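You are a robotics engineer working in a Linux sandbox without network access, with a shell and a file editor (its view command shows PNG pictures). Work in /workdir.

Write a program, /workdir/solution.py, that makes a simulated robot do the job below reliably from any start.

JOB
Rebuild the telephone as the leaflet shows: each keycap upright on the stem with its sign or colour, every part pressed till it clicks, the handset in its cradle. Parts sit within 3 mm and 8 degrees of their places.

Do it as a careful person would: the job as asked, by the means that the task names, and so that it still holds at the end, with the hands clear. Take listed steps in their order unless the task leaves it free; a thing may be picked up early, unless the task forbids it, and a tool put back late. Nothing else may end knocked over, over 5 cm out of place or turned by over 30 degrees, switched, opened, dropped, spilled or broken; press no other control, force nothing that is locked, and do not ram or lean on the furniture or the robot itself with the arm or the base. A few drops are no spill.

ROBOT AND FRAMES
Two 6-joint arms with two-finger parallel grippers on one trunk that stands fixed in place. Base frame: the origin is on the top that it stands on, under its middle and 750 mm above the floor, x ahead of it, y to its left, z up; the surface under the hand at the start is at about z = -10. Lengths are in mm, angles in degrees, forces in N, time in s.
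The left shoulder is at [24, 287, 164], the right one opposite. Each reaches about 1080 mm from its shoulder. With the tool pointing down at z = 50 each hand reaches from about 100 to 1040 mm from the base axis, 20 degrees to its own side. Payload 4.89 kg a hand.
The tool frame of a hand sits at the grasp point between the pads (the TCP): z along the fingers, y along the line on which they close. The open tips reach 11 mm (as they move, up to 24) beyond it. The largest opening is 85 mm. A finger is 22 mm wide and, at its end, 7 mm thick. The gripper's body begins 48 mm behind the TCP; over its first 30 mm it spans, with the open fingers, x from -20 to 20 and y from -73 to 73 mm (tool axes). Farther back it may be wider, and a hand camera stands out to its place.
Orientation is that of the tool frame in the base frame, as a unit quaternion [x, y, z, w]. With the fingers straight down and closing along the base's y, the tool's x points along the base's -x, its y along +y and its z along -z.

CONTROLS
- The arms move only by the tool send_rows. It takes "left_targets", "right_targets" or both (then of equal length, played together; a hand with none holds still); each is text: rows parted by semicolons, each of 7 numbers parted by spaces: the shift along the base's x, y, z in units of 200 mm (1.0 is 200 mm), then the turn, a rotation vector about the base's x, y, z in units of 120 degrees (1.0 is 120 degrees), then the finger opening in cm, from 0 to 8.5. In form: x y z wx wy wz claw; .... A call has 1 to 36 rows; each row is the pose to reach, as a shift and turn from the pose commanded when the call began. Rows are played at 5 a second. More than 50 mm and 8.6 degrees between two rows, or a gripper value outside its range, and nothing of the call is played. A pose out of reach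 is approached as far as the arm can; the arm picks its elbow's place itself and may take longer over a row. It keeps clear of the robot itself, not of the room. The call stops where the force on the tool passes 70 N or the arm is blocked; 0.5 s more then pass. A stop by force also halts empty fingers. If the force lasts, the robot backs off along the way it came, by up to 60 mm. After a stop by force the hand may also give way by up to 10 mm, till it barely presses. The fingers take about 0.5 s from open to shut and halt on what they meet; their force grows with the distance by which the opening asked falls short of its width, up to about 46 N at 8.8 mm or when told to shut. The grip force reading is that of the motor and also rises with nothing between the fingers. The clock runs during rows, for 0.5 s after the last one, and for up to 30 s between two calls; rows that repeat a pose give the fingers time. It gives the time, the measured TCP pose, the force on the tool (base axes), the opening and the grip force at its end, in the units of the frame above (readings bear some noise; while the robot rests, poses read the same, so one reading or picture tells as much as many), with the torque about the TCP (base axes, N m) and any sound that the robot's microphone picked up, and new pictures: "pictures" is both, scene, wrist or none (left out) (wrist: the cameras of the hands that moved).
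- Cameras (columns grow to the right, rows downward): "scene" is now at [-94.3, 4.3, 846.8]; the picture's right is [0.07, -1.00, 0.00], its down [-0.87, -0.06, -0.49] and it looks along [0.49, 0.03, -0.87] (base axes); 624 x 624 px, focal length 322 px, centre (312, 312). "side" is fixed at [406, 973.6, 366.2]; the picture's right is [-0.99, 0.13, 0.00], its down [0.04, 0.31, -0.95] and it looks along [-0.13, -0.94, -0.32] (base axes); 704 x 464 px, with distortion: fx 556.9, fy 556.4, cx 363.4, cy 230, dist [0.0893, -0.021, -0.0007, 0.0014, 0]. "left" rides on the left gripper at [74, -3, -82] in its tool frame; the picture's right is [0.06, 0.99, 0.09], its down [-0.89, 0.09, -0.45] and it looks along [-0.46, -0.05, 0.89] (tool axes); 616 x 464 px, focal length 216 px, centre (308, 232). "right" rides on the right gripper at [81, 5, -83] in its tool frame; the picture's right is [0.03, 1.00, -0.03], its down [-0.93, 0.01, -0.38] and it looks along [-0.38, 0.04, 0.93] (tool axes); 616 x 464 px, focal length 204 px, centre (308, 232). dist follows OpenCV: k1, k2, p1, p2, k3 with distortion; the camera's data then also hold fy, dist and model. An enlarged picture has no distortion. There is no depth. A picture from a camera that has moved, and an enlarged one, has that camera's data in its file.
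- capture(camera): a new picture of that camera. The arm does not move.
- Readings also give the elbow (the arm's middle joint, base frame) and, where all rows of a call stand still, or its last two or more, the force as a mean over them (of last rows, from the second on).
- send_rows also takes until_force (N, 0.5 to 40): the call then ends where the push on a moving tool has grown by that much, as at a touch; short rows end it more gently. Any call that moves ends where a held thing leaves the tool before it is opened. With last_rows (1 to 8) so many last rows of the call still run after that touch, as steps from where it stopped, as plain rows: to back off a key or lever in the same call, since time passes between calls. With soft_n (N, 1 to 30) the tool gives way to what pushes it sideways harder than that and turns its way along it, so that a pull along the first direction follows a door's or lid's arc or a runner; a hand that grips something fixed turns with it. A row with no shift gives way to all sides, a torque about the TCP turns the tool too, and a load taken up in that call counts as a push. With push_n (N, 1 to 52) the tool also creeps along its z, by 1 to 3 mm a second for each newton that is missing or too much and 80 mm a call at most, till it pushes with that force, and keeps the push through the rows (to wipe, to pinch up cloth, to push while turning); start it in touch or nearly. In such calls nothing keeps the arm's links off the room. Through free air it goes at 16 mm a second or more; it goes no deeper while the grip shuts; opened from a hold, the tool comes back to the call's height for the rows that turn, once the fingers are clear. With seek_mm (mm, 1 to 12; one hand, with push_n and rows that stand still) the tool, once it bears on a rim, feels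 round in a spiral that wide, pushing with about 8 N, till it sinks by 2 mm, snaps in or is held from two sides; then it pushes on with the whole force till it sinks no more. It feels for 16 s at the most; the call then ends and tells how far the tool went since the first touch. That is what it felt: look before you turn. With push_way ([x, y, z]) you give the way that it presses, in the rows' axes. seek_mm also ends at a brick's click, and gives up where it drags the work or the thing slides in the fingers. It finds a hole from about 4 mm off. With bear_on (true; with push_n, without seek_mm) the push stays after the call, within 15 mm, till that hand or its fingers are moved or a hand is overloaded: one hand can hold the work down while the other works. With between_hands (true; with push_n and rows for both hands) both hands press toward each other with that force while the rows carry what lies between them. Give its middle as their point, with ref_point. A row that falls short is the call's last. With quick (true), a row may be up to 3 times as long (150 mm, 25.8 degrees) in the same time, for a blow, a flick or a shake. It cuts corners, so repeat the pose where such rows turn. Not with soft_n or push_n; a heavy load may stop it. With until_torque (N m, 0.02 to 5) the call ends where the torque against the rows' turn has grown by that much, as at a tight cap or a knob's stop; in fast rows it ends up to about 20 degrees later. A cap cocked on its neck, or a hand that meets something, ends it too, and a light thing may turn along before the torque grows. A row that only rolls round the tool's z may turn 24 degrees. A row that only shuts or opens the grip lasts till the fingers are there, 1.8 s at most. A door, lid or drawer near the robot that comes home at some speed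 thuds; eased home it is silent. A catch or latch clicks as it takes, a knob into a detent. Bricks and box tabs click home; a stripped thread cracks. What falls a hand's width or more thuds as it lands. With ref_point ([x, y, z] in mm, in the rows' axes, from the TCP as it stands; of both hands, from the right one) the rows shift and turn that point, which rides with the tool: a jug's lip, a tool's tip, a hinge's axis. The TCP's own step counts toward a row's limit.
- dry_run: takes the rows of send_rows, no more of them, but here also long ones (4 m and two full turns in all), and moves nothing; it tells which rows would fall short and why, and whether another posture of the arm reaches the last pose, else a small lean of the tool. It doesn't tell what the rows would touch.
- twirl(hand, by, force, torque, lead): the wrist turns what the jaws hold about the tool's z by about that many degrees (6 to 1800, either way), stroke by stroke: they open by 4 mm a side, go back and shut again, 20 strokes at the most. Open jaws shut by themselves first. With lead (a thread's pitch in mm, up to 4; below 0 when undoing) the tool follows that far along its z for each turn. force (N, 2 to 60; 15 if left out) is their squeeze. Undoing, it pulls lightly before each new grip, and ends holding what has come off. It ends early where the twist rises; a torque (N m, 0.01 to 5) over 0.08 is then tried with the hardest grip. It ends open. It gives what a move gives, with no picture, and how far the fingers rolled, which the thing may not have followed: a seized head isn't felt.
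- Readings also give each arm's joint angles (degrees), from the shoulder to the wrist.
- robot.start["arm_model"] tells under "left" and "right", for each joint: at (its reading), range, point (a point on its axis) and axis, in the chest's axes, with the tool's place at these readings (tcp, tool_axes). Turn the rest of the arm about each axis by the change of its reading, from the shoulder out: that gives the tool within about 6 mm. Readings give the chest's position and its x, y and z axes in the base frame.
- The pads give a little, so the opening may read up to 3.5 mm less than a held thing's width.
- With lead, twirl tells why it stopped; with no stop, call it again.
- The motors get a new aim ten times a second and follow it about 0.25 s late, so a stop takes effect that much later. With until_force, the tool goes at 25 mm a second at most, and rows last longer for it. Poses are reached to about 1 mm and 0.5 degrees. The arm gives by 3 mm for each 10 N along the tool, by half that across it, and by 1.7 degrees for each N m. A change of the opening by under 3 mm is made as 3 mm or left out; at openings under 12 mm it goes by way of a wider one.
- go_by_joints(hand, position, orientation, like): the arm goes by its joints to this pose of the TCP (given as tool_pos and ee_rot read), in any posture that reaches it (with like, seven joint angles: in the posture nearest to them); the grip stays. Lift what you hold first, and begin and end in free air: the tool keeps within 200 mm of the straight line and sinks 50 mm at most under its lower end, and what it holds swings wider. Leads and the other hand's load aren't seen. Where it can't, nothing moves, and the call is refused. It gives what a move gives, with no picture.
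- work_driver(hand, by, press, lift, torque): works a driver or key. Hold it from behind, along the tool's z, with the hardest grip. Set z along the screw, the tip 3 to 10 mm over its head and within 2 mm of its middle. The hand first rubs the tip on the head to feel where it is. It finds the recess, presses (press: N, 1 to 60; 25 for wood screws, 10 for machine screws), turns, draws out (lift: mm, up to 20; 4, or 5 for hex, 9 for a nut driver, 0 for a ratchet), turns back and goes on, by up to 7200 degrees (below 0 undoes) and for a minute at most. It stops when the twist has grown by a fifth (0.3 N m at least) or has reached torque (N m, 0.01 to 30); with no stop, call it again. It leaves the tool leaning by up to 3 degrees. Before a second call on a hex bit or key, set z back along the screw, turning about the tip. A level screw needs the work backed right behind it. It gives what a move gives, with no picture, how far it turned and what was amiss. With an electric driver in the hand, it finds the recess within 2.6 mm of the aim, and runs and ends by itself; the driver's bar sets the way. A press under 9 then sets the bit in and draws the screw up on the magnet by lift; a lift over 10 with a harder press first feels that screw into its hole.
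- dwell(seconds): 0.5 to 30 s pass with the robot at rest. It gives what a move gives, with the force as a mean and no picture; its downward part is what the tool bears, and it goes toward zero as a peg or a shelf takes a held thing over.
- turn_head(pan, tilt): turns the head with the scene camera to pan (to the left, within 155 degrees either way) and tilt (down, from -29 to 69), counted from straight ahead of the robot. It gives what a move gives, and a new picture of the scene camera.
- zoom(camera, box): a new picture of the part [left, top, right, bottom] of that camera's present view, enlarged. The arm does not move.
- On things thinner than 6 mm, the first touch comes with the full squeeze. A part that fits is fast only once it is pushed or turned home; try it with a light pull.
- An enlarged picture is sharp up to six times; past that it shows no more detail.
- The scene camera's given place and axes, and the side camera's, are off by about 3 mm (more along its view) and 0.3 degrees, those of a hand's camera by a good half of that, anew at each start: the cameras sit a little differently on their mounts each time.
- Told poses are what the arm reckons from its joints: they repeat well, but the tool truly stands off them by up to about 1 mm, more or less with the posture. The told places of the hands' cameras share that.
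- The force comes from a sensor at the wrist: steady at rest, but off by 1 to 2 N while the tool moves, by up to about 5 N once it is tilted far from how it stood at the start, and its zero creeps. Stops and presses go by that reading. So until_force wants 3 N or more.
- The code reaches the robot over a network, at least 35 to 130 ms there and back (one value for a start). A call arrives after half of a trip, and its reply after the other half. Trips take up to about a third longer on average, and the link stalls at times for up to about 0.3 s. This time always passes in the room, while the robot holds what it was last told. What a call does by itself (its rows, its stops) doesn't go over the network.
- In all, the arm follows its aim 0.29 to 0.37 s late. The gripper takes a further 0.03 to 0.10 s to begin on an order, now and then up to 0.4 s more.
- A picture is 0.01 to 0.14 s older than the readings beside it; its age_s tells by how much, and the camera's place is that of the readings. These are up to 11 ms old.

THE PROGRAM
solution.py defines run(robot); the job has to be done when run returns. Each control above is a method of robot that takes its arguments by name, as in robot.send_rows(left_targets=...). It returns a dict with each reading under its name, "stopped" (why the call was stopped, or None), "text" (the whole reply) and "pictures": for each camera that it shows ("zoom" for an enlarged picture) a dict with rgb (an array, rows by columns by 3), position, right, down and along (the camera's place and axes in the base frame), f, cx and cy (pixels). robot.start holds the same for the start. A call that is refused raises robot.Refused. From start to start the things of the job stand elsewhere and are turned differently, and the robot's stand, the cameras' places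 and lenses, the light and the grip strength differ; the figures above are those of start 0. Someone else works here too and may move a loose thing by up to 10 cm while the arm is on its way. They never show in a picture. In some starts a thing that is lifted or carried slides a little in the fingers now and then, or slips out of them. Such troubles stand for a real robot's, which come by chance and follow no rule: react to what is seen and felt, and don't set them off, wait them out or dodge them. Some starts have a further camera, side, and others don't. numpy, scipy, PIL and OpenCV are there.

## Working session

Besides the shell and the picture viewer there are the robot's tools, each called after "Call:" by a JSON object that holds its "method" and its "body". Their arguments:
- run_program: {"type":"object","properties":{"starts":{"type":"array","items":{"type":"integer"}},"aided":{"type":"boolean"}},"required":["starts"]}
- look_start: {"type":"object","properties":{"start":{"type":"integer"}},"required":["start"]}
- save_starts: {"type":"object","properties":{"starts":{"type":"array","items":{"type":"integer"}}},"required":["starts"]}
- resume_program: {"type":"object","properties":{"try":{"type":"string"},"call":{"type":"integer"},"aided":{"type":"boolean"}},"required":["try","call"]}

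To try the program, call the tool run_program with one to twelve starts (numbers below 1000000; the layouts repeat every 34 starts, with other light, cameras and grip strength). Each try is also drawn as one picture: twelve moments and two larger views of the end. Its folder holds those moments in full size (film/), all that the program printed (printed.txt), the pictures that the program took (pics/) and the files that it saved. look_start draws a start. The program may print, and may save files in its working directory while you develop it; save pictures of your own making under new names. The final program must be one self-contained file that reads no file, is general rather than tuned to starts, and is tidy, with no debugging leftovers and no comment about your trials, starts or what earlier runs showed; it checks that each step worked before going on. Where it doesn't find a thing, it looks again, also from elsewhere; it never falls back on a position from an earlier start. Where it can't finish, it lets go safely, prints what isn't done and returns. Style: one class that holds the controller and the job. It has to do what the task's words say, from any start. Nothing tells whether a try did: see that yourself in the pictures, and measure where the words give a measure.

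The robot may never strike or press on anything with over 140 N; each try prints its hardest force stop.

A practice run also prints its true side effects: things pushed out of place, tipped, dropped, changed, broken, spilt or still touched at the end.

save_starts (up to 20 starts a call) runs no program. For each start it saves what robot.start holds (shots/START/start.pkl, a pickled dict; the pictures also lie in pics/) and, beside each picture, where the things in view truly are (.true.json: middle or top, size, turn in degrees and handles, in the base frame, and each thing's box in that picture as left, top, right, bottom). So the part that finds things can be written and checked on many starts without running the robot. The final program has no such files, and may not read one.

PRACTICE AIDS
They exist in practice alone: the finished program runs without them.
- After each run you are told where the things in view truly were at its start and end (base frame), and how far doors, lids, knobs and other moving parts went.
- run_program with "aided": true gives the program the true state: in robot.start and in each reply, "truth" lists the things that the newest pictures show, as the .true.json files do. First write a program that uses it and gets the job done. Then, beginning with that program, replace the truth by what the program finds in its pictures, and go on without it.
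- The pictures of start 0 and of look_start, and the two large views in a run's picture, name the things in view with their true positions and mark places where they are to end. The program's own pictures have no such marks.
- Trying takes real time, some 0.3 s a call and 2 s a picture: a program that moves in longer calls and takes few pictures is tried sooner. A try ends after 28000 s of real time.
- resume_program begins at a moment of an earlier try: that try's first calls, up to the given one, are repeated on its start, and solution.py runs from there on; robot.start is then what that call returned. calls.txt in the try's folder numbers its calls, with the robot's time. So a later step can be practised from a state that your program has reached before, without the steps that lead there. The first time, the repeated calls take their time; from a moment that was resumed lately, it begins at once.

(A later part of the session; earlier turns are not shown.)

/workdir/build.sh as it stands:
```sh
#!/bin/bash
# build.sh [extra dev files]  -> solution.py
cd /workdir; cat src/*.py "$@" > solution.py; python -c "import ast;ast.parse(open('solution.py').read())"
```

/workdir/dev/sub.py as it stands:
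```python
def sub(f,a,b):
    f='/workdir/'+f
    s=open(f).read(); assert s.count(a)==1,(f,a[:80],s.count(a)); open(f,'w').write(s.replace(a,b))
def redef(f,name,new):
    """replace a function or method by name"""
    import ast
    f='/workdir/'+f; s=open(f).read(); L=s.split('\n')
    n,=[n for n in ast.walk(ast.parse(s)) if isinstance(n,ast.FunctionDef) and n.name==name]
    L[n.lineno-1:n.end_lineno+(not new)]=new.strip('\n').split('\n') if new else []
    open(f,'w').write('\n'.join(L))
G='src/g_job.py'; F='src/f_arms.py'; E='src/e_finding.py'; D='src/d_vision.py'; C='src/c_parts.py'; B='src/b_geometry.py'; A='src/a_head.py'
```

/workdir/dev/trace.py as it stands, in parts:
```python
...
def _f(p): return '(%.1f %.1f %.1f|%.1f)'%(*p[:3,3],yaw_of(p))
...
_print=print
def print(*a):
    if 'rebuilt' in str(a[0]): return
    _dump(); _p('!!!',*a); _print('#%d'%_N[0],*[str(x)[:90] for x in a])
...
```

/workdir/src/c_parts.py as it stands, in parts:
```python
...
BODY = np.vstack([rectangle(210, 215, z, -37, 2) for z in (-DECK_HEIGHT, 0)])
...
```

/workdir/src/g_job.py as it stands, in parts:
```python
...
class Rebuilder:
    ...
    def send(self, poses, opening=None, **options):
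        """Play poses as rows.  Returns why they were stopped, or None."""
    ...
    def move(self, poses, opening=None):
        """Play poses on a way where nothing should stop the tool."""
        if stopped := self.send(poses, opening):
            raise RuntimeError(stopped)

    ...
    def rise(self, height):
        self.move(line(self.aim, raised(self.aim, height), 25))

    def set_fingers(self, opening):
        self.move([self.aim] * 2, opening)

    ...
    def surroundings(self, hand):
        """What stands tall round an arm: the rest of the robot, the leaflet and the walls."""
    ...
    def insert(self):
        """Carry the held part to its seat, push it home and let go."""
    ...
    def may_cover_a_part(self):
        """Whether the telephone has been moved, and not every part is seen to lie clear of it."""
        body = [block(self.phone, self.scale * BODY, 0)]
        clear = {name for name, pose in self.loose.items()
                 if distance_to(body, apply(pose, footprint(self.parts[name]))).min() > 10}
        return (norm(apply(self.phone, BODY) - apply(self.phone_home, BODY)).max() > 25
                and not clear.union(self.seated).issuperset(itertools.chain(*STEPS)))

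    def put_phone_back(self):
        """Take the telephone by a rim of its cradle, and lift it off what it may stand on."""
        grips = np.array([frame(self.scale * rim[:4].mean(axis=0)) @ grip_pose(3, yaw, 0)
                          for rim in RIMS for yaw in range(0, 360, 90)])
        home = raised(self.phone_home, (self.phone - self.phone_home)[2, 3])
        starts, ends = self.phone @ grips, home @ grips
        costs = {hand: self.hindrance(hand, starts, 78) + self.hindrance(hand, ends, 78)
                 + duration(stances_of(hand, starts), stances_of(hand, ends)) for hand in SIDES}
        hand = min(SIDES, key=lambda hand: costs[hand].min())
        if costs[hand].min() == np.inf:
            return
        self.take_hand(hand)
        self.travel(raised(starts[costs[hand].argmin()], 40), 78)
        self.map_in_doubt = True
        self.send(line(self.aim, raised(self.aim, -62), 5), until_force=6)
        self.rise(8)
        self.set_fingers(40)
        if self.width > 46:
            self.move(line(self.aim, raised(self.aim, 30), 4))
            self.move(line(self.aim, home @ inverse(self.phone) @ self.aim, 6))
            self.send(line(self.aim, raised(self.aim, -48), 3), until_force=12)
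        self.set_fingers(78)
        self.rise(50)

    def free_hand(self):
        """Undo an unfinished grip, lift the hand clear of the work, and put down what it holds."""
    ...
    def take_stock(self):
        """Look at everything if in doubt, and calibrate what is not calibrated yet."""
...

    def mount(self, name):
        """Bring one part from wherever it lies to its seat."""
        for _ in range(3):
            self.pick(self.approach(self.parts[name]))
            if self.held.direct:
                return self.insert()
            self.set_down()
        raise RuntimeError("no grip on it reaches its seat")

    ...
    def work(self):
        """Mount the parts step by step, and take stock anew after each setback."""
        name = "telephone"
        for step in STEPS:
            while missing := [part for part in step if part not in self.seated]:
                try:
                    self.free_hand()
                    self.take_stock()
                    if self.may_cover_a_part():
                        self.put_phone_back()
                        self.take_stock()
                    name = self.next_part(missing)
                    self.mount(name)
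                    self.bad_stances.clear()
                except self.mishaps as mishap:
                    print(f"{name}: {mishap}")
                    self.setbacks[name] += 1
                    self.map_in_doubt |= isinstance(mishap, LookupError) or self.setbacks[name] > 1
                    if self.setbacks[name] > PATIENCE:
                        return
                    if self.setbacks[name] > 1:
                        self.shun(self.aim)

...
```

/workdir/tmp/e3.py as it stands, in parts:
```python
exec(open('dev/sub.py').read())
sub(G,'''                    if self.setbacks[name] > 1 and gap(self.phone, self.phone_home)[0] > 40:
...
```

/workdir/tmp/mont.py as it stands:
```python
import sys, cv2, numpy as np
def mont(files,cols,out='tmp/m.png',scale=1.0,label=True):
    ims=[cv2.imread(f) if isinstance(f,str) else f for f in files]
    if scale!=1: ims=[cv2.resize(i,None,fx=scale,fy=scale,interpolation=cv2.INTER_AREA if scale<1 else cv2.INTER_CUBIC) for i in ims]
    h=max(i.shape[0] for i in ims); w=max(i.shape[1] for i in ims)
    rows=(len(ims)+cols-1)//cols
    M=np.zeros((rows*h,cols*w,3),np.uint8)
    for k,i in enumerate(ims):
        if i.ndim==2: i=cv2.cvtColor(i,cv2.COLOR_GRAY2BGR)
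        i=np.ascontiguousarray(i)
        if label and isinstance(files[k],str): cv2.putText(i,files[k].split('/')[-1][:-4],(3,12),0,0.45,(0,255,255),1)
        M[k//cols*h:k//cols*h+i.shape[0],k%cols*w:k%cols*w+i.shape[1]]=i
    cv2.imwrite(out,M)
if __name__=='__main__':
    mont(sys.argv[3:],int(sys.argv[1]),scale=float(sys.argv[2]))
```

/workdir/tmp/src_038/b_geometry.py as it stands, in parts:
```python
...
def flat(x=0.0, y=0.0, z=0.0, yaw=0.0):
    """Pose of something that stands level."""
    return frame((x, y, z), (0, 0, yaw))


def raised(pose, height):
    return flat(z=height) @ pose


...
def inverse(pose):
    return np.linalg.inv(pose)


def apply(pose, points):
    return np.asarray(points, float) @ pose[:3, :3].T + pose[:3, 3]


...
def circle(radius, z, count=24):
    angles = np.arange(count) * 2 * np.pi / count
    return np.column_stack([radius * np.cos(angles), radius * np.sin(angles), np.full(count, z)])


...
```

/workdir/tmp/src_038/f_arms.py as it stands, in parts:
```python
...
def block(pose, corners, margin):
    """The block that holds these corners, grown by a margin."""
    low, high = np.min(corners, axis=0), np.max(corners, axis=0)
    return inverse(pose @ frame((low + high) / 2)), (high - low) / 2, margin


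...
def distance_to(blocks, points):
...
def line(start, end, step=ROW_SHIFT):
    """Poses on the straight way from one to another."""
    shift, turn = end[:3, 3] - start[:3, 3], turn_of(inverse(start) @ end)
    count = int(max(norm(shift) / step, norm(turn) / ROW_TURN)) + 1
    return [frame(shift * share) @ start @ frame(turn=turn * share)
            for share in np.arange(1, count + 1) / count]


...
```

Call:
{"method": "resume_program", "body": {"try": "041_start30", "call": 216, "aided": true}}

```text
start 30: the program ran to its end; ended at 383 s after 53 calls; force stops 0; side effects: none; picture: runs/044_start30/film.png
truly, at the start (base frame, mm): telephone base middle [366.0, 102.0, 15.0], turned -2.0 degrees; washed handset middle [463.0, 415.0, 12.0], turned 64.0 degrees; one keycap middle [208.0, 447.0, 1.0], turned -162.0 degrees; two keycap middle [196.0, -45.0, 1.0], turned -34.0 degrees; three keycap middle [137.0, -55.0, 1.0], turned -89.0 degrees; four keycap middle [231.0, 290.0, 1.0], turned 157.0 degrees; five keycap middle [268.0, 544.0, 1.0], turned 23.0 degrees; six keycap middle [146.0, 149.0, 1.0], turned -166.0 degrees; seven keycap middle [86.0, 20.0, 1.0], turned 35.0 degrees; eight keycap middle [203.0, 88.0, 1.0], turned 31.0 degrees; nine keycap middle [259.0, 264.0, 1.0], turned 69.0 degrees; star keycap middle [511.0, 209.0, 1.0], turned 159.0 degrees; zero keycap middle [141.0, 188.0, 1.0], turned 94.0 degrees; hash keycap middle [216.0, 140.0, 1.0], turned -151.0 degrees; help keycap middle [357.0, -208.0, 1.0], turned 59.0 degrees; reception keycap middle [456.0, -113.0, 1.0], turned 160.0 degrees
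truly, at the end (base frame, mm): telephone base middle [368.0, 103.0, 15.0], turned -1.0 degrees; washed handset middle [463.0, 415.0, 12.0], turned 64.0 degrees; one keycap middle [373.0, 101.0, 34.0], turned -1.0 degrees; two keycap middle [406.0, 100.0, 34.0], turned -2.0 degrees; three keycap middle [438.0, 100.0, 34.0], turned -1.0 degrees; four keycap middle [372.0, 75.0, 34.0], turned -1.0 degrees; five keycap middle [405.0, 74.0, 34.0], turned -1.0 degrees; six keycap middle [438.0, 74.0, 34.0], turned -1.0 degrees; seven keycap middle [86.0, 20.0, 1.0], turned 35.0 degrees; nine keycap middle [259.0, 264.0, 1.0], turned 69.0 degrees; star keycap middle [511.0, 209.0, 1.0], turned 159.0 degrees; zero keycap middle [141.0, 188.0, 1.0], turned 94.0 degrees; hash keycap middle [207.0, 148.0, 1.0], turned -153.0 degrees; help keycap middle [364.0, 163.0, 34.0], turned -1.0 degrees; reception keycap middle [392.0, 162.0, 34.0], turned -1.0 degrees; housekeeping keycap middle [421.0, 162.0, 34.0], turned -1.0 degrees
None [-2.7, 0.2, 7.4] [-0.1, 0.17, -0.08]
None [-0.1, 0.5, -7.6] [0.15, 0.64, -0.01]
None [-0.1, -0.1, -5.0] [0.16, 0.16, 0.0]
(406.1 100.7 26.3|-1.3) (404.6 98.8 26.3|-1.6) ['handset', 'face plate', '*', '#', 'knob', '9', '8', '0', 'hook cap']
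seated 10 t=382 real=67 cpu=21
```

```bash
cd /workdir && grep -A16 put_phone runs/044_start30/log.txt | cut -c1-130; python - <<'EOF'
import sys,glob,cv2; sys.path.insert(0,'tmp')
from mont import mont
mont([cv2.imread(f) for f in sorted(glob.glob('runs/044_start30/z*.png'))],3,scale=.7)
EOF
```

```text
  > put_phone_back
  > park
      route via 1
      #22 t=356.1 r n=25 [231.6, 116.4, 92.4] F [0.1, 0.2, -0.4] w 78.8   
      #23 t=359.1 r n=13 [232.0, 116.8, 49.0] F [-0.3, -0.3, 1.1] w 78.8  stopped in row 12 (right hand): the force on the tool ch
      #24 t=360.0 r n=1 [232.0, 116.8, 55.7] F [0.0, 0.1, -0.2] w 78.8   
      #25 t=361.5 r n=2 [231.4, 117.4, 59.2] F [-2.7, 0.2, 7.4] w 54.2   
      #27 t=363.9 r n=8 [231.1, 116.1, 86.1] F [-0.1, 0.5, -7.6] w 54.2   
      #29 t=367.7 r n=15 [295.2, 177.9, 86.3] F [-0.1, -0.1, -5.0] w 54.2   
      #31 t=371.6 r n=17 [294.8, 178.4, 50.9] F [-0.4, 0.4, -4.2] w 54.2  stopped in row 16 (right hand): the force on the tool ch
      #32 t=372.9 r n=2 [295.0, 177.9, 50.8] F [0.3, 0.5, -0.5] w 78.8   
      #33 t=374.2 r n=3 [295.3, 177.7, 100.7] F [0.2, 0.5, -0.7] w 78.8   
  > survey
  > park
      route via 1
      #34 t=379.4 r n=20 [18.6, -21.4, 580.6] F [0.4, -0.1, -0.3] w 20.3   
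      #35 t=381.7 r n=8 [-72.8, -176.3, 704.6] F [0.1, 0.9, -0.2] w 20.3   
```

View /workdir/tmp/m.png

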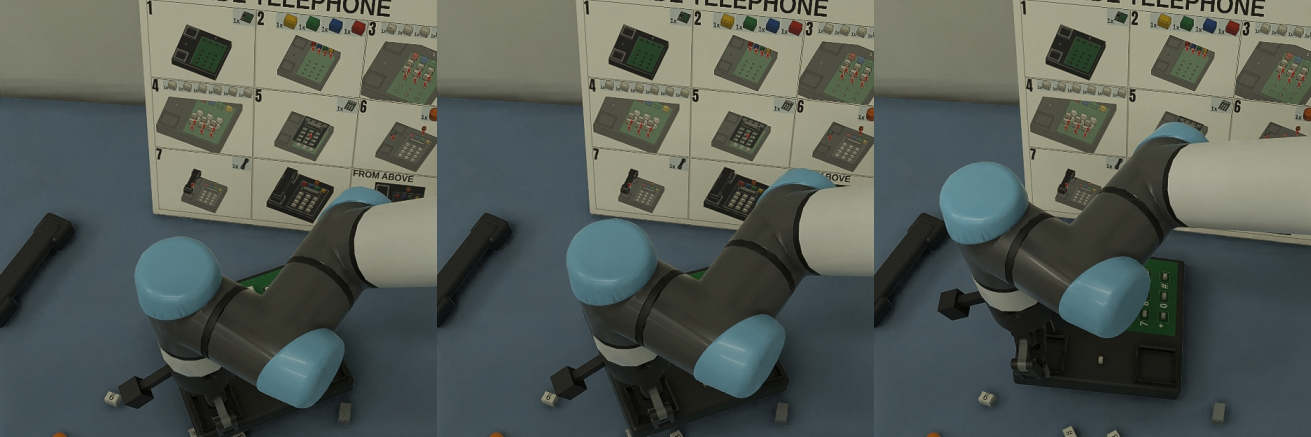

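```bash
cd /workdir && export OMP_NUM_THREADS=1 OPENBLAS_NUM_THREADS=1 && python - <<'EOF'
exec(open('dev/sub.py').read())
sub(G,'''            self.move(line(self.aim, raised(self.aim, 30), 4))
            self.move(line(self.aim, home @ inverse(self.phone) @ self.aim, 6))
            self.send(line(self.aim, raised(self.aim, -48), 3), until_force=12)
''','''            top = raised(self.aim, 40)
            self.move(line(self.aim, top, 12) + line(top, home @ inverse(self.phone) @ top, 16))
            self.send(line(self.aim, raised(self.aim, -58), 4), until_force=12)
''')
EOF
cat > dev/t_slide.py <<'EOF'

def _main(b):
    b.take_stock()
    home=b.phone_home; _print('home',_f(home),_f(b.phone),b.may_cover_a_part())
    body=np.array([(x,y,0) for x in np.linspace(-142,68,12) for y in np.linspace(-105,110,12)])*b.scale
    for side in ((1,0,0),(0,-1,0)):
        big=b.surroundings('left')+[block(b.loose[n],s,3) for n in('handset','face plate') if n in b.loose for s in b.parts[n].solids]
        def score(p):
            if distance_to(big,apply(raised(p,-25),body)).min()<15: return -9
            K=np.array([q[:3,3]+(0,0,16) for n,q in b.loose.items() if not b.parts[n].sag])
            return min((distance_to([block(p,b.scale*BODY,0)],K)<-8).sum(),1)+(inverse(home)@p)[:3,3]@side/100
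        away=max([flat(*s)@home@flat(yaw=y) for r in (60,90) for s in circle(r,0,12) for y in (-15,15)],key=score); _print('score',score(away))
        for goal in (away,home):
            b.phone_home=goal
            b.put_phone_back(); b.free_hand(); b.take_stock(); b.phone_home=home; _print('want',_f(goal),'got',_f(b.phone),len(b.loose),b.may_cover_a_part())
EOF
./build.sh dev/trace.py dev/t_slide.py
```

```text
(no output)
```

Call:
{"method": "run_program", "body": {"starts": [23,29], "aided": true}}

```text
start 23: the program ran to its end; ended at 176 s after 148 calls; force stops 0; side effects: none; picture: runs/045_start23/film.png
truly, at the start (base frame, mm): telephone base middle [280.0, 35.0, 13.0], turned -96.0 degrees; washed handset middle [295.0, 437.0, 10.0], turned 9.0 degrees; one keycap middle [406.0, -79.0, 0.0], turned 17.0 degrees; two keycap middle [404.0, -205.0, 0.0], turned 67.0 degrees; three keycap middle [106.0, -141.0, 0.0], turned -20.0 degrees; four keycap middle [428.0, -122.0, 0.0], turned -54.0 degrees; five keycap middle [116.0, 196.0, 0.0], turned 154.0 degrees; six keycap middle [164.0, 381.0, 0.0], turned -17.0 degrees; seven keycap middle [89.0, 244.0, 0.0], turned -146.0 degrees; eight keycap middle [208.0, -118.0, 0.0], turned -65.0 degrees; nine keycap middle [307.0, 244.0, 0.0], turned 137.0 degrees; star keycap middle [46.0, -148.0, 0.0], turned 132.0 degrees; zero keycap middle [35.0, 96.0, 0.0], turned -85.0 degrees; hash keycap middle [138.0, -70.0, 0.0], turned -135.0 degrees; help keycap middle [184.0, 294.0, 0.0], turned -12.0 degrees; reception keycap middle [334.0, 298.0, 0.0], turned 114.0 degrees
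truly, at the end (base frame, mm): telephone base middle [279.0, 35.0, 13.0], turned -97.0 degrees; washed handset middle [295.0, 437.0, 10.0], turned 9.0 degrees; one keycap middle [406.0, -79.0, 0.0], turned 17.0 degrees; two keycap middle [404.0, -205.0, 0.0], turned 67.0 degrees; three keycap middle [106.0, -141.0, 0.0], turned -20.0 degrees; four keycap middle [428.0, -122.0, 0.0], turned -54.0 degrees; five keycap middle [116.0, 196.0, 0.0], turned 154.0 degrees; six keycap middle [164.0, 381.0, 0.0], turned -17.0 degrees; seven keycap middle [89.0, 244.0, 0.0], turned -146.0 degrees; eight keycap middle [203.0, -135.0, 0.0], turned -49.0 degrees; nine keycap middle [307.0, 244.0, 0.0], turned 137.0 degrees; star keycap middle [46.0, -148.0, 0.0], turned 132.0 degrees; zero keycap middle [35.0, 96.0, 0.0], turned -85.0 degrees; hash keycap middle [73.0, -47.0, 0.0], turned -112.0 degrees; help keycap middle [184.0, 294.0, 0.0], turned -12.0 degrees; reception keycap middle [334.0, 298.0, 0.0], turned 114.0 degrees
home (274.5 -0.9 24.7|-96.8) (274.2 -0.9 24.7|-96.4) False
score 1.8936204745394645
want (274.5 -90.9 24.7|-111.8) got (277.0 -89.6 24.7|-111.7) 18 True
want (274.5 -0.9 24.7|-96.8) got (273.3 -77.8 24.7|-115.3) 20 True
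score 1.720413344101361
want (196.6 -45.9 24.7|-111.8) got (196.0 -46.9 24.7|-111.4) 19 True
want (274.5 -0.9 24.7|-96.8) got (272.9 -1.1 24.7|-97.1) 20 False
seated 0 t=175 real=158 cpu=45

start 29: the program ran to its end; ended at 192 s after 151 calls; force stops 0; side effects: none; picture: runs/045_start29/film.png
truly, at the start (base frame, mm): telephone base middle [350.0, 17.0, 13.0], turned -96.0 degrees; washed handset middle [297.0, 455.0, 10.0], turned 58.0 degrees; one keycap middle [322.0, -133.0, -1.0], turned -160.0 degrees; two keycap middle [251.0, -224.0, -1.0], turned 169.0 degrees; three keycap middle [70.0, -84.0, -1.0], turned 121.0 degrees; four keycap middle [220.0, 222.0, -1.0], turned -92.0 degrees; five keycap middle [359.0, -216.0, -1.0], turned -172.0 degrees; six keycap middle [361.0, 226.0, -1.0], turned 20.0 degrees; seven keycap middle [164.0, 309.0, -1.0], turned -158.0 degrees; eight keycap middle [162.0, -118.0, -1.0], turned 127.0 degrees; nine keycap middle [506.0, -89.0, -1.0], turned -93.0 degrees; star keycap middle [99.0, -275.0, -1.0], turned 159.0 degrees; zero keycap middle [464.0, -175.0, -1.0], turned -93.0 degrees; hash keycap middle [47.0, 229.0, -1.0], turned -53.0 degrees; help keycap middle [177.0, -26.0, -1.0], turned -30.0 degrees; reception keycap middle [395.0, -129.0, -1.0], turned 31.0 degrees
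truly, at the end (base frame, mm): telephone base middle [346.0, 18.0, 13.0], turned -96.0 degrees; washed handset middle [297.0, 455.0, 10.0], turned 58.0 degrees; one keycap middle [322.0, -133.0, -1.0], turned -160.0 degrees; two keycap middle [251.0, -224.0, -1.0], turned 169.0 degrees; three keycap middle [70.0, -84.0, -1.0], turned 121.0 degrees; four keycap middle [220.0, 222.0, -1.0], turned -92.0 degrees; five keycap middle [359.0, -216.0, -1.0], turned -172.0 degrees; six keycap middle [361.0, 226.0, -1.0], turned 20.0 degrees; seven keycap middle [164.0, 309.0, -1.0], turned -158.0 degrees; eight keycap middle [162.0, -118.0, -1.0], turned 127.0 degrees; nine keycap middle [506.0, -89.0, -1.0], turned -93.0 degrees; star keycap middle [99.0, -275.0, -1.0], turned 159.0 degrees; zero keycap middle [464.0, -175.0, -1.0], turned -93.0 degrees; hash keycap middle [47.0, 229.0, -1.0], turned -53.0 degrees; help keycap middle [177.0, -27.0, -1.0], turned -30.0 degrees; reception keycap middle [396.0, -123.0, -1.0], turned 29.0 degrees
home (344.0 -19.1 26.0|-95.7) (343.6 -20.0 25.9|-96.2) False
score 1.8956184054791982
want (344.0 -109.1 26.0|-110.7) got (347.8 -107.8 26.0|-109.7) 17 True
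want (344.0 -19.1 26.0|-95.7) got (344.8 -17.3 26.0|-95.1) 20 False
score 1.895618405479198
want (254.0 -19.1 26.0|-110.7) got (256.2 -17.4 26.0|-110.4) 19 True
want (344.0 -19.1 26.0|-95.7) got (338.9 -18.8 26.0|-96.5) 20 False
seated 0 t=190 real=165 cpu=47
```

```bash
cd /workdir && grep -A12 put_phone runs/045_start23/log.txt | cut -c1-100 | grep -v 'route\|park\|survey' | sed -n 1,32p; rm -rf runs/04[45]*/pics
```

```text
  > put_phone_back
      #43 t=61.4 r n=20 [218.1, 113.0, 91.3] F [0.3, -0.4, 0.0] w 78.5   
      #44 t=64.7 r n=13 [217.8, 113.4, 38.1] F [-0.2, 1.0, 2.0] w 78.5  stopped in row 13 (right han
      #45 t=65.6 r n=1 [217.8, 113.2, 46.4] F [-0.5, 0.5, -0.1] w 78.5   
      #46 t=67.2 r n=2 [217.4, 113.0, 46.7] F [-0.9, 1.2, 0.3] w 52.1   
      #47 t=69.9 r n=10 [250.6, 34.6, 86.8] F [-0.1, -0.1, -5.4] w 52.3   
      #48 t=72.9 r n=15 [250.2, 35.9, 52.5] F [0.1, 1.1, -4.7] w 52.1  stopped in row 12 (right hand
      #49 t=74.3 r n=2 [250.3, 35.9, 52.2] F [0.1, 0.3, 0.0] w 78.7   
      #50 t=75.7 r n=3 [250.2, 35.9, 102.3] F [0.1, 0.3, 0.0] w 78.7   
      #51 t=80.3 r n=19 [-74.2, -175.2, 704.7] F [0.4, 0.3, 0.1] w 19.7   
--
  > put_phone_back
      #70 t=95.4 r n=20 [252.5, 34.7, 91.5] F [-0.3, 0.3, 0.3] w 78.0   
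      #71 t=98.5 r n=13 [252.8, 35.6, 42.3] F [-0.7, 0.0, 1.2] w 78.5  stopped in row 13 (right hand
      #72 t=99.4 r n=1 [252.7, 35.2, 50.0] F [0.2, 0.2, -0.3] w 78.0   
      #73 t=101.0 r n=2 [252.7, 35.3, 50.2] F [0.3, 0.2, 0.8] w 40.1   
      #74 t=102.5 r n=2 [252.7, 35.3, 50.2] F [0.1, 0.0, 0.0] w 78.0   
      #75 t=103.8 r n=3 [252.8, 35.2, 100.3] F [-0.3, 0.4, -0.2] w 78.0   
      #76 t=108.5 r n=19 [-74.0, -175.8, 705.1] F [-0.1, 0.1, -0.4] w 19.9   
  > put_phone_back
      #95 t=123.4 l n=22 [384.9, -12.3, 90.9] F [-0.9, 0.0, -0.2] w 78.7   
      #96 t=126.6 l n=13 [385.0, -12.4, 41.3] F [0.1, 0.7, 0.8] w 78.7  stopped in row 13 (left hand
      #97 t=127.5 l n=1 [384.6, -12.5, 48.9] F [0.2, -0.2, -0.9] w 78.7   
      #98 t=128.9 l n=2 [384.6, -12.4, 49.1] F [-0.5, 0.7, 0.8] w 52.3   
      #99 t=131.8 l n=10 [304.4, 26.5, 89.1] F [-0.1, -0.1, -5.8] w 52.3   
      #100 t=135.1 l n=15 [305.0, 25.8, 48.8] F [-0.3, 0.0, -3.6] w 52.1  stopped in row 14 (left ha
      #101 t=136.4 l n=2 [303.9, 25.8, 49.0] F [-0.1, -0.2, 0.3] w 78.7   
      #102 t=137.8 l n=3 [303.8, 26.6, 98.7] F [0.2, 0.2, -0.6] w 78.7   
--
  > put_phone_back
      #122 t=156.3 l n=18 [170.6, 78.4, 91.0] F [-0.3, -0.1, -0.7] w 78.0   
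      #123 t=159.6 l n=13 [170.5, 78.1, 38.4] F [0.5, 0.6, 1.3] w 78.0  stopped in row 13 (left hand
```

```bash
cd /workdir && python - <<'EOF'
exec(open('dev/sub.py').read())
sub(G,'''        self.rise(8)
        self.set_fingers(40)''','''        self.rise(6)
        self.set_fingers(40)''')
sub(G,'''                    if self.may_cover_a_part():
                        self.put_phone_back()
                        self.take_stock()
''','''                    self.uncover_parts()
''')
sub(G,'''    def mount(self, name):
''','''    def uncover_parts(self):
        """Put the telephone back if it has been moved onto parts, and look whether that worked."""
        for _ in range(2):
            if self.may_cover_a_part():
                self.put_phone_back()
                self.take_stock()

    def mount(self, name):
''')
EOF
./build.sh dev/trace.py; python -c "print([340+k for k in (30,23,32,0,1,2,3,4,5,6)])"
```

```text
[370, 363, 372, 340, 341, 342, 343, 344, 345, 346]
```

Call:
{"method": "run_program", "body": {"starts": [370,363,340,341,342,343,344,345,346,359], "aided": true}}

```text
start 370: the program ran to its end; ended at 948 s after 661 calls; force stops 0; side effects: none; picture: runs/046_start370/film.png
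truly, at the start (base frame, mm): telephone base middle [366.0, 102.0, 15.0], turned -2.0 degrees; washed handset middle [463.0, 415.0, 12.0], turned 64.0 degrees; one keycap middle [208.0, 447.0, 1.0], turned -162.0 degrees; two keycap middle [196.0, -45.0, 1.0], turned -34.0 degrees; three keycap middle [137.0, -55.0, 1.0], turned -89.0 degrees; four keycap middle [231.0, 290.0, 1.0], turned 157.0 degrees; five keycap middle [268.0, 544.0, 1.0], turned 23.0 degrees; six keycap middle [146.0, 149.0, 1.0], turned -166.0 degrees; seven keycap middle [86.0, 20.0, 1.0], turned 35.0 degrees; eight keycap middle [203.0, 88.0, 1.0], turned 31.0 degrees; nine keycap middle [259.0, 264.0, 1.0], turned 69.0 degrees; star keycap middle [511.0, 209.0, 1.0], turned 159.0 degrees; zero keycap middle [141.0, 188.0, 1.0], turned 94.0 degrees; hash keycap middle [216.0, 140.0, 1.0], turned -151.0 degrees; help keycap middle [357.0, -208.0, 1.0], turned 59.0 degrees; reception keycap middle [456.0, -113.0, 1.0], turned 160.0 degrees
truly, at the end (base frame, mm): telephone base middle [406.0, 335.0, 28.0], turned 1.0 degrees; washed handset middle [471.0, 466.0, 12.0], turned 91.0 degrees; one keycap middle [411.0, 330.0, 47.0], turned 0.0 degrees; two keycap middle [444.0, 331.0, 47.0], turned 1.0 degrees; three keycap middle [476.0, 332.0, 47.0], turned 2.0 degrees; four keycap middle [412.0, 304.0, 43.0], turned 1.0 degrees; five keycap middle [444.0, 305.0, 43.0], turned 1.0 degrees; six keycap middle [477.0, 306.0, 43.0], turned 2.0 degrees; seven keycap middle [86.0, 20.0, 1.0], turned 35.0 degrees; eight keycap middle [203.0, 88.0, 1.0], turned 31.0 degrees; nine keycap middle [259.0, 264.0, 1.0], turned 69.0 degrees; star keycap middle [511.0, 209.0, 1.0], turned 159.0 degrees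; zero keycap middle [141.0, 188.0, 1.0], turned 94.0 degrees; hash keycap middle [216.0, 140.0, 1.0], turned -151.0 degrees; help keycap middle [399.0, 391.0, 55.0], turned 1.0 degrees; reception keycap middle [428.0, 391.0, 55.0], turned 1.0 degrees
#99 FOOD: the fingers did not close on it squarely
#245 1: it is not home
#269 1: the fingers came down on something
#294 1: the fingers came down on something
#319 1: the fingers came down on something
#344 1: the fingers came down on something
#369 1: the fingers came down on something
#400 1: the telephone is not where it was
#477 1: the fingers came down on something
#658 1: the fingers came down on something
#661 Not mounted: 1, 7, 8, 9, *, 0, #, face plate, knob, hook cap, handset.
seated 9 t=948 real=956 cpu=263

start 363: the program ran to its end; ended at 585 s after 387 calls; force stops 0; side effects: none; picture: runs/046_start363/film.png
truly, at the start (base frame, mm): telephone base middle [280.0, 35.0, 13.0], turned -96.0 degrees; washed handset middle [295.0, 437.0, 10.0], turned 9.0 degrees; one keycap middle [406.0, -79.0, 0.0], turned 17.0 degrees; two keycap middle [404.0, -205.0, 0.0], turned 67.0 degrees; three keycap middle [106.0, -141.0, 0.0], turned -20.0 degrees; four keycap middle [428.0, -123.0, 0.0], turned -54.0 degrees; five keycap middle [116.0, 195.0, 0.0], turned 154.0 degrees; six keycap middle [164.0, 381.0, 0.0], turned -17.0 degrees; seven keycap middle [89.0, 244.0, 0.0], turned -146.0 degrees; nine keycap middle [307.0, 244.0, 0.0], turned 137.0 degrees; star keycap middle [46.0, -148.0, 0.0], turned 132.0 degrees; zero keycap middle [35.0, 96.0, 0.0], turned -85.0 degrees; hash keycap middle [138.0, -70.0, 0.0], turned -135.0 degrees; help keycap middle [184.0, 294.0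, 0.0], turned -12.0 degrees; reception keycap middle [334.0, 298.0, 0.0], turned 114.0 degrees; housekeeping keycap middle [138.0, 307.0, 0.0], turned -139.0 degrees
truly, at the end (base frame, mm): telephone base middle [281.0, 35.0, 13.0], turned -96.0 degrees; washed handset middle [290.0, 106.0, 42.0], turned 83.0 degrees; one keycap middle [279.0, 30.0, 31.0], turned -96.0 degrees; two keycap middle [275.0, -1.0, 31.0], turned -96.0 degrees; three keycap middle [272.0, -32.0, 31.0], turned -96.0 degrees; four keycap middle [254.0, 33.0, 31.0], turned -97.0 degrees; five keycap middle [250.0, 2.0, 31.0], turned -96.0 degrees; six keycap middle [247.0, -30.0, 31.0], turned -98.0 degrees; seven keycap middle [229.0, 36.0, 31.0], turned -97.0 degrees; nine keycap middle [222.0, -27.0, 31.0], turned -96.0 degrees; star keycap middle [204.0, 39.0, 31.0], turned -97.0 degrees; zero keycap middle [200.0, 7.0, 31.0], turned -97.0 degrees; hash keycap middle [197.0, -24.0, 31.0], turned -97.0 degrees; help keycap middle [339.0, 33.0, 31.0], turned -96.0 degrees; reception keycap middle [336.0, 6.0, 31.0], turned -96.0 degrees; housekeeping keycap middle [333.0, -21.0, 31.0], turned -97.0 degrees
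#315 face plate: it has slid in the fingers
seated 20 t=585 real=501 cpu=42

start 340: the program ran to its end; ended at 610 s after 392 calls; force stops 0; side effects: none; picture: runs/046_start340/film.png
truly, at the start (base frame, mm): telephone base middle [316.0, 115.0, 10.0], turned -87.0 degrees; washed handset middle [453.0, 411.0, 7.0], turned -177.0 degrees; one keycap middle [259.0, 357.0, -3.0], turned 57.0 degrees; two keycap middle [171.0, 416.0, -3.0], turned -175.0 degrees; three keycap middle [411.0, -35.0, -3.0], turned -83.0 degrees; four keycap middle [196.0, 345.0, -3.0], turned 63.0 degrees; five keycap middle [179.0, 114.0, -3.0], turned -23.0 degrees; six keycap middle [467.0, -46.0, -3.0], turned -5.0 degrees; seven keycap middle [279.0, -202.0, -3.0], turned 145.0 degrees; eight keycap middle [138.0, 22.0, -3.0], turned -39.0 degrees; nine keycap middle [284.0, 315.0, -3.0], turned -89.0 degrees; star keycap middle [151.0, 288.0, -3.0], turned 52.0 degrees; zero keycap middle [267.0, -29.0, -3.0], turned -37.0 degrees; hash keycap middle [330.0, 447.0, -3.0], turned 140.0 degrees; help keycap middle [224.0, -44.0, -3.0], turned -146.0 degrees; reception keycap middle [96.0, 242.0, -3.0], turned -123.0 degrees
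truly, at the end (base frame, mm): telephone base middle [315.0, 107.0, 10.0], turned -85.0 degrees; washed handset middle [310.0, 179.0, 39.0], turned -85.0 degrees; one keycap middle [313.0, 102.0, 29.0], turned -85.0 degrees; two keycap middle [316.0, 70.0, 29.0], turned -84.0 degrees; three keycap middle [318.0, 38.0, 29.0], turned -85.0 degrees; four keycap middle [288.0, 100.0, 29.0], turned -85.0 degrees; five keycap middle [290.0, 68.0, 29.0], turned -85.0 degrees; six keycap middle [293.0, 36.0, 29.0], turned -85.0 degrees; seven keycap middle [262.0, 97.0, 29.0], turned -85.0 degrees; eight keycap middle [265.0, 66.0, 29.0], turned -85.0 degrees; nine keycap middle [268.0, 34.0, 29.0], turned -85.0 degrees; star keycap middle [237.0, 95.0, 29.0], turned -86.0 degrees; zero keycap middle [240.0, 63.0, 29.0], turned -86.0 degrees; hash keycap middle [242.0, 32.0, 29.0], turned -85.0 degrees; help keycap middle [372.0, 117.0, 29.0], turned -85.0 degrees; reception keycap middle [374.0, 89.0, 29.0], turned -85.0 degrees
#211 9: the telephone is not where it was
seated 20 t=610 real=556 cpu=55

start 341: the program ran to its end; ended at 569 s after 382 calls; force stops 0; side effects: none; picture: runs/046_start341/film.png
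truly, at the start (base frame, mm): telephone base middle [326.0, -39.0, 12.0], turned -93.0 degrees; washed handset middle [463.0, 354.0, 9.0], turned 13.0 degrees; one keycap middle [130.0, 114.0, -1.0], turned 158.0 degrees; two keycap middle [155.0, 241.0, -1.0], turned 23.0 degrees; three keycap middle [422.0, -272.0, -1.0], turned 48.0 degrees; four keycap middle [94.0, -159.0, -1.0], turned -72.0 degrees; five keycap middle [104.0, 306.0, -1.0], turned 179.0 degrees; six keycap middle [254.0, 230.0, -1.0], turned -124.0 degrees; seven keycap middle [211.0, 130.0, -1.0], turned 114.0 degrees; eight keycap middle [445.0, 125.0, -1.0], turned -131.0 degrees; nine keycap middle [417.0, -217.0, -1.0], turned -135.0 degrees; star keycap middle [95.0, 213.0, -1.0], turned 123.0 degrees; zero keycap middle [260.0, 164.0, -1.0], turned -30.0 degrees; hash keycap middle [226.0, -232.0, -1.0], turned 46.0 degrees; help keycap middle [166.0, -38.0, -1.0], turned -109.0 degrees; reception keycap middle [367.0, 159.0, -1.0], turned -133.0 degrees
truly, at the end (base frame, mm): telephone base middle [325.0, -41.0, 12.0], turned -93.0 degrees; washed handset middle [328.0, 27.0, 39.0], turned -93.0 degrees; one keycap middle [323.0, -45.0, 29.0], turned -93.0 degrees; two keycap middle [321.0, -75.0, 29.0], turned -93.0 degrees; three keycap middle [320.0, -106.0, 29.0], turned -93.0 degrees; four keycap middle [299.0, -44.0, 29.0], turned -93.0 degrees; five keycap middle [297.0, -74.0, 29.0], turned -94.0 degrees; six keycap middle [296.0, -104.0, 29.0], turned -92.0 degrees; seven keycap middle [275.0, -43.0, 29.0], turned -92.0 degrees; eight keycap middle [273.0, -73.0, 29.0], turned -92.0 degrees; nine keycap middle [272.0, -103.0, 29.0], turned -93.0 degrees; star keycap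 middle [251.0, -42.0, 29.0], turned -92.0 degrees; zero keycap middle [249.0, -72.0, 29.0], turned -92.0 degrees; hash keycap middle [248.0, -102.0, 29.0], turned -92.0 degrees; help keycap middle [379.0, -39.0, 29.0], turned -93.0 degrees; reception keycap middle [378.0, -65.0, 29.0], turned -93.0 degrees
#346 handset: it has slipped out of the fingers
seated 20 t=569 real=530 cpu=55

start 342: the program ran to its end; ended at 583 s after 371 calls; force stops 0; side effects: none; picture: runs/046_start342/film.png
truly, at the start (base frame, mm): telephone base middle [303.0, 148.0, 15.0], turned -92.0 degrees; washed handset middle [264.0, 585.0, 12.0], turned 135.0 degrees; one keycap middle [322.0, 383.0, 2.0], turned -46.0 degrees; two keycap middle [435.0, -100.0, 2.0], turned 133.0 degrees; three keycap middle [122.0, 116.0, 2.0], turned -45.0 degrees; four keycap middle [199.0, -111.0, 2.0], turned -64.0 degrees; five keycap middle [110.0, 285.0, 2.0], turned -55.0 degrees; six keycap middle [153.0, 339.0, 2.0], turned -111.0 degrees; seven keycap middle [305.0, -65.0, 2.0], turned -98.0 degrees; eight keycap middle [67.0, 159.0, 2.0], turned 158.0 degrees; nine keycap middle [197.0, 426.0, 2.0], turned 82.0 degrees; star keycap middle [34.0, -98.0, 2.0], turned -63.0 degrees; zero keycap middle [266.0, 396.0, 2.0], turned 119.0 degrees; hash keycap middle [436.0, -322.0, 2.0], turned 104.0 degrees; help keycap middle [318.0, 448.0, 2.0], turned 15.0 degrees; reception keycap middle [424.0, 290.0, 2.0], turned -86.0 degrees
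truly, at the end (base frame, mm): telephone base middle [307.0, 150.0, 15.0], turned -93.0 degrees; washed handset middle [311.0, 217.0, 42.0], turned 87.0 degrees; one keycap middle [305.0, 145.0, 32.0], turned -92.0 degrees; two keycap middle [303.0, 115.0, 32.0], turned -93.0 degrees; three keycap middle [302.0, 86.0, 32.0], turned -92.0 degrees; four keycap middle [281.0, 146.0, 32.0], turned -93.0 degrees; five keycap middle [279.0, 117.0, 32.0], turned -94.0 degrees; six keycap middle [278.0, 87.0, 32.0], turned -91.0 degrees; seven keycap middle [257.0, 148.0, 32.0], turned -93.0 degrees; eight keycap middle [256.0, 118.0, 32.0], turned -92.0 degrees; nine keycap middle [254.0, 88.0, 32.0], turned -92.0 degrees; star keycap middle [233.0, 149.0, 32.0], turned -95.0 degrees; zero keycap middle [232.0, 119.0, 32.0], turned -93.0 degrees; hash keycap middle [230.0, 89.0, 32.0], turned -92.0 degrees; help keycap middle [361.0, 152.0, 32.0], turned -93.0 degrees; reception keycap middle [360.0, 126.0, 32.0], turned -93.0 degrees
seated 20 t=583 real=503 cpu=38

start 343: the program ran to its end; ended at 772 s after 540 calls; force stops 0; side effects: none; picture: runs/046_start343/film.png
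truly, at the start (base frame, mm): telephone base middle [322.0, 10.0, 15.0], turned -95.0 degrees; washed handset middle [233.0, 432.0, 12.0], turned -65.0 degrees; one keycap middle [281.0, -230.0, 2.0], turned -86.0 degrees; two keycap middle [454.0, -244.0, 2.0], turned -18.0 degrees; three keycap middle [328.0, 150.0, 2.0], turned -174.0 degrees; four keycap middle [231.0, -127.0, 2.0], turned 85.0 degrees; five keycap middle [306.0, -157.0, 2.0], turned 20.0 degrees; six keycap middle [269.0, 164.0, 2.0], turned -162.0 degrees; seven keycap middle [113.0, -94.0, 2.0], turned -118.0 degrees; eight keycap middle [392.0, 293.0, 2.0], turned 47.0 degrees; nine keycap middle [174.0, -124.0, 2.0], turned 62.0 degrees; star keycap middle [127.0, 78.0, 2.0], turned -20.0 degrees; zero keycap middle [311.0, 203.0, 2.0], turned 47.0 degrees; hash keycap middle [227.0, 302.0, 2.0], turned -86.0 degrees; help keycap middle [149.0, 246.0, 2.0], turned -42.0 degrees; reception keycap middle [135.0, -46.0, 2.0], turned -111.0 degrees
truly, at the end (base frame, mm): telephone base middle [321.0, 9.0, 15.0], turned -95.0 degrees; washed handset middle [326.0, 77.0, 43.0], turned 85.0 degrees; one keycap middle [318.0, 4.0, 33.0], turned -95.0 degrees; two keycap middle [316.0, -26.0, 33.0], turned -95.0 degrees; three keycap middle [313.0, -57.0, 33.0], turned -95.0 degrees; five keycap middle [292.0, -24.0, 33.0], turned -96.0 degrees; six keycap middle [289.0, -55.0, 33.0], turned -94.0 degrees; seven keycap middle [270.0, 8.0, 33.0], turned -95.0 degrees; eight keycap middle [267.0, -22.0, 33.0], turned -95.0 degrees; nine keycap middle [265.0, -53.0, 33.0], turned -94.0 degrees; star keycap middle [246.0, 10.0, 33.0], turned -95.0 degrees; zero keycap middle [243.0, -20.0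, 33.0], turned -95.0 degrees; hash keycap middle [241.0, -51.0, 33.0], turned -95.0 degrees; help keycap middle [376.0, 9.0, 33.0], turned -95.0 degrees; reception keycap middle [374.0, -18.0, 33.0], turned -95.0 degrees; housekeeping keycap middle [372.0, -44.0, 33.0], turned -95.0 degrees
#147 4: the fingers did not close on it squarely
#254 0: it has slipped out of the fingers
#441 handset: it has slipped out of the fingers
#498 handset: it does not slip onto its seat
seated 20 t=772 real=694 cpu=74

start 344: the program ran to its end; ended at 679 s after 463 calls; force stops 0; side effects: none; picture: runs/046_start344/film.png
truly, at the start (base frame, mm): telephone base middle [297.0, 10.0, 16.0], turned 15.0 degrees; washed handset middle [231.0, 369.0, 13.0], turned -91.0 degrees; one keycap middle [256.0, -358.0, 2.0], turned -78.0 degrees; two keycap middle [431.0, -270.0, 2.0], turned -143.0 degrees; three keycap middle [247.0, 199.0, 2.0], turned 23.0 degrees; four keycap middle [429.0, 263.0, 2.0], turned 129.0 degrees; five keycap middle [224.0, 148.0, 2.0], turned -175.0 degrees; six keycap middle [197.0, 256.0, 2.0], turned -19.0 degrees; seven keycap middle [153.0, -46.0, 2.0], turned -128.0 degrees; eight keycap middle [150.0, -155.0, 2.0], turned 68.0 degrees; nine keycap middle [393.0, 181.0, 2.0], turned -7.0 degrees; star keycap middle [321.0, -205.0, 2.0], turned 50.0 degrees; zero keycap middle [310.0, -170.0, 2.0], turned -43.0 degrees; hash keycap middle [135.0, 19.0, 2.0], turned -82.0 degrees; help keycap middle [11.0, 99.0, 2.0], turned -15.0 degrees; reception keycap middle [169.0, 206.0, 2.0], turned 48.0 degrees
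truly, at the end (base frame, mm): telephone base middle [298.0, 10.0, 16.0], turned 14.0 degrees; washed handset middle [227.0, -8.0, 46.0], turned -166.0 degrees; one keycap middle [304.0, 9.0, 35.0], turned 14.0 degrees; two keycap middle [336.0, 17.0, 35.0], turned 13.0 degrees; three keycap middle [368.0, 25.0, 35.0], turned 14.0 degrees; four keycap middle [310.0, -17.0, 35.0], turned 14.0 degrees; five keycap middle [342.0, -9.0, 35.0], turned 14.0 degrees; six keycap middle [375.0, -1.0, 35.0], turned 14.0 degrees; seven keycap middle [316.0, -42.0, 35.0], turned 14.0 degrees; eight keycap middle [349.0, -34.0, 35.0], turned 14.0 degrees; nine keycap middle [381.0, -26.0, 35.0], turned 14.0 degrees; star keycap middle [323.0, -68.0, 35.0], turned 14.0 degrees; zero keycap middle [355.0, -60.0, 35.0], turned 14.0 degrees; hash keycap middle [387.0, -52.0, 35.0], turned 14.0 degrees; help keycap middle [279.0, 67.0, 35.0], turned 14.0 degrees; reception keycap middle [307.0, 74.0, 35.0], turned 14.0 degrees
#263 8: the fingers did not close on it squarely
#371 face plate: it does not slip onto its seat
seated 20 t=679 real=643 cpu=68

start 345: the program ran to its end; ended at 610 s after 383 calls; force stops 0; side effects: none; picture: runs/046_start345/film.png
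truly, at the start (base frame, mm): telephone base middle [285.0, 81.0, 14.0], turned -103.0 degrees; washed handset middle [421.0, 350.0, 11.0], turned -10.0 degrees; one keycap middle [32.0, -156.0, 1.0], turned 167.0 degrees; two keycap middle [285.0, 434.0, 1.0], turned -4.0 degrees; three keycap middle [400.0, 528.0, 1.0], turned 89.0 degrees; four keycap middle [19.0, -77.0, 1.0], turned 130.0 degrees; five keycap middle [190.0, -164.0, 1.0], turned -40.0 degrees; six keycap middle [369.0, -127.0, 1.0], turned -177.0 degrees; seven keycap middle [319.0, -75.0, 1.0], turned -134.0 degrees; eight keycap middle [120.0, 40.0, 1.0], turned -17.0 degrees; nine keycap middle [243.0, 361.0, 1.0], turned 13.0 degrees; star keycap middle [156.0, -60.0, 1.0], turned -73.0 degrees; zero keycap middle [246.0, 244.0, 1.0], turned -100.0 degrees; hash keycap middle [252.0, 295.0, 1.0], turned -40.0 degrees; help keycap middle [243.0, -190.0, 1.0], turned -159.0 degrees; reception keycap middle [323.0, 269.0, 1.0], turned -39.0 degrees
truly, at the end (base frame, mm): telephone base middle [285.0, 83.0, 14.0], turned -103.0 degrees; washed handset middle [300.0, 150.0, 42.0], turned 77.0 degrees; one keycap middle [282.0, 79.0, 32.0], turned -102.0 degrees; two keycap middle [275.0, 49.0, 32.0], turned -104.0 degrees; three keycap middle [268.0, 19.0, 32.0], turned -103.0 degrees; four keycap middle [258.0, 84.0, 32.0], turned -104.0 degrees; five keycap middle [251.0, 55.0, 32.0], turned -104.0 degrees; six keycap middle [244.0, 25.0, 32.0], turned -103.0 degrees; seven keycap middle [235.0, 90.0, 32.0], turned -103.0 degrees; eight keycap middle [228.0, 60.0, 32.0], turned -103.0 degrees; nine keycap middle [221.0, 30.0, 32.0], turned -103.0 degrees; star keycap middle [211.0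, 95.0, 32.0], turned -103.0 degrees; zero keycap middle [204.0, 66.0, 32.0], turned -102.0 degrees; hash keycap middle [197.0, 36.0, 32.0], turned -103.0 degrees; help keycap middle [340.0, 75.0, 32.0], turned -104.0 degrees; reception keycap middle [334.0, 49.0, 32.0], turned -103.0 degrees
#79 MAID: it has slid in the fingers
seated 20 t=610 real=535 cpu=42

start 346: the program ran to its end; ended at 625 s after 435 calls; force stops 0; side effects: none; picture: runs/046_start346/film.png
truly, at the start (base frame, mm): telephone base middle [341.0, -48.0, 16.0], turned -84.0 degrees; washed handset middle [257.0, 311.0, 13.0], turned -72.0 degrees; one keycap middle [316.0, 226.0, 3.0], turned 110.0 degrees; two keycap middle [364.0, -256.0, 3.0], turned 19.0 degrees; three keycap middle [264.0, -280.0, 3.0], turned 98.0 degrees; four keycap middle [284.0, 193.0, 3.0], turned -37.0 degrees; five keycap middle [253.0, 139.0, 3.0], turned -39.0 degrees; six keycap middle [423.0, 357.0, 3.0], turned 147.0 degrees; seven keycap middle [129.0, -82.0, 3.0], turned -100.0 degrees; eight keycap middle [321.0, -261.0, 3.0], turned -161.0 degrees; nine keycap middle [141.0, -330.0, 3.0], turned 82.0 degrees; star keycap middle [303.0, -200.0, 3.0], turned 129.0 degrees; zero keycap middle [57.0, 246.0, 3.0], turned -63.0 degrees; hash keycap middle [204.0, 117.0, 3.0], turned -90.0 degrees; help keycap middle [369.0, 146.0, 3.0], turned 16.0 degrees; reception keycap middle [147.0, 29.0, 3.0], turned -113.0 degrees
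truly, at the end (base frame, mm): telephone base middle [339.0, -47.0, 16.0], turned -85.0 degrees; washed handset middle [332.0, 20.0, 43.0], turned -85.0 degrees; one keycap middle [338.0, -52.0, 33.0], turned -85.0 degrees; two keycap middle [340.0, -82.0, 33.0], turned -84.0 degrees; three keycap middle [343.0, -111.0, 33.0], turned -85.0 degrees; four keycap middle [314.0, -54.0, 33.0], turned -85.0 degrees; five keycap middle [317.0, -84.0, 33.0], turned -86.0 degrees; six keycap middle [319.0, -114.0, 33.0], turned -85.0 degrees; seven keycap middle [290.0, -56.0, 33.0], turned -85.0 degrees; eight keycap middle [293.0, -86.0, 33.0], turned -84.0 degrees; nine keycap middle [296.0, -116.0, 33.0], turned -85.0 degrees; star keycap middle [267.0, -58.0, 33.0], turned -84.0 degrees; zero keycap middle [269.0, -88.0, 33.0], turned -85.0 degrees; hash keycap middle [272.0, -118.0, 33.0], turned -85.0 degrees; help keycap middle [392.0, -38.0, 33.0], turned -85.0 degrees; reception keycap middle [395.0, -64.0, 33.0], turned -85.0 degrees
#82 MAID: the fingers did not close on it squarely
#400 handset: it has slipped out of the fingers
seated 20 t=625 real=561 cpu=55

start 359: the program ran to its end; ended at 627 s after 389 calls; force stops 0; side effects: none; picture: runs/046_start359/film.png
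truly, at the start (base frame, mm): telephone base middle [279.0, -4.0, 17.0], turned -92.0 degrees; washed handset middle [268.0, 454.0, 15.0], turned -100.0 degrees; one keycap middle [198.0, 151.0, 5.0], turned 13.0 degrees; two keycap middle [60.0, -115.0, 5.0], turned 115.0 degrees; three keycap middle [405.0, -263.0, 5.0], turned 4.0 degrees; four keycap middle [92.0, -149.0, 5.0], turned -160.0 degrees; five keycap middle [191.0, -159.0, 5.0], turned -92.0 degrees; six keycap middle [8.0, -209.0, 5.0], turned -9.0 degrees; seven keycap middle [90.0, 161.0, 5.0], turned -102.0 degrees; eight keycap middle [99.0, -312.0, 5.0], turned -38.0 degrees; nine keycap middle [169.0, 225.0, 5.0], turned -25.0 degrees; star keycap middle [421.0, 114.0, 5.0], turned -100.0 degrees; zero keycap middle [45.0, 191.0, 5.0], turned -64.0 degrees; hash keycap middle [138.0, 37.0, 5.0], turned -80.0 degrees; help keycap middle [53.0, -193.0, 5.0], turned -121.0 degrees; reception keycap middle [245.0, 194.0, 5.0], turned 57.0 degrees
truly, at the end (base frame, mm): telephone base middle [277.0, -3.0, 17.0], turned -92.0 degrees; washed handset middle [280.0, 63.0, 44.0], turned -93.0 degrees; one keycap middle [275.0, -8.0, 35.0], turned -92.0 degrees; two keycap middle [274.0, -37.0, 35.0], turned -93.0 degrees; three keycap middle [272.0, -67.0, 35.0], turned -92.0 degrees; four keycap middle [251.0, -7.0, 35.0], turned -92.0 degrees; five keycap middle [250.0, -36.0, 35.0], turned -93.0 degrees; six keycap middle [249.0, -66.0, 35.0], turned -92.0 degrees; seven keycap middle [228.0, -6.0, 35.0], turned -92.0 degrees; eight keycap middle [227.0, -35.0, 35.0], turned -93.0 degrees; nine keycap middle [225.0, -65.0, 35.0], turned -92.0 degrees; star keycap middle [204.0, -5.0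, 35.0], turned -93.0 degrees; zero keycap middle [203.0, -34.0, 35.0], turned -92.0 degrees; hash keycap middle [202.0, -64.0, 35.0], turned -92.0 degrees; help keycap middle [331.0, -1.0, 35.0], turned -93.0 degrees; reception keycap middle [330.0, -27.0, 35.0], turned -92.0 degrees
#63 DESK: the fingers did not close on it squarely
seated 20 t=627 real=567 cpu=65
```

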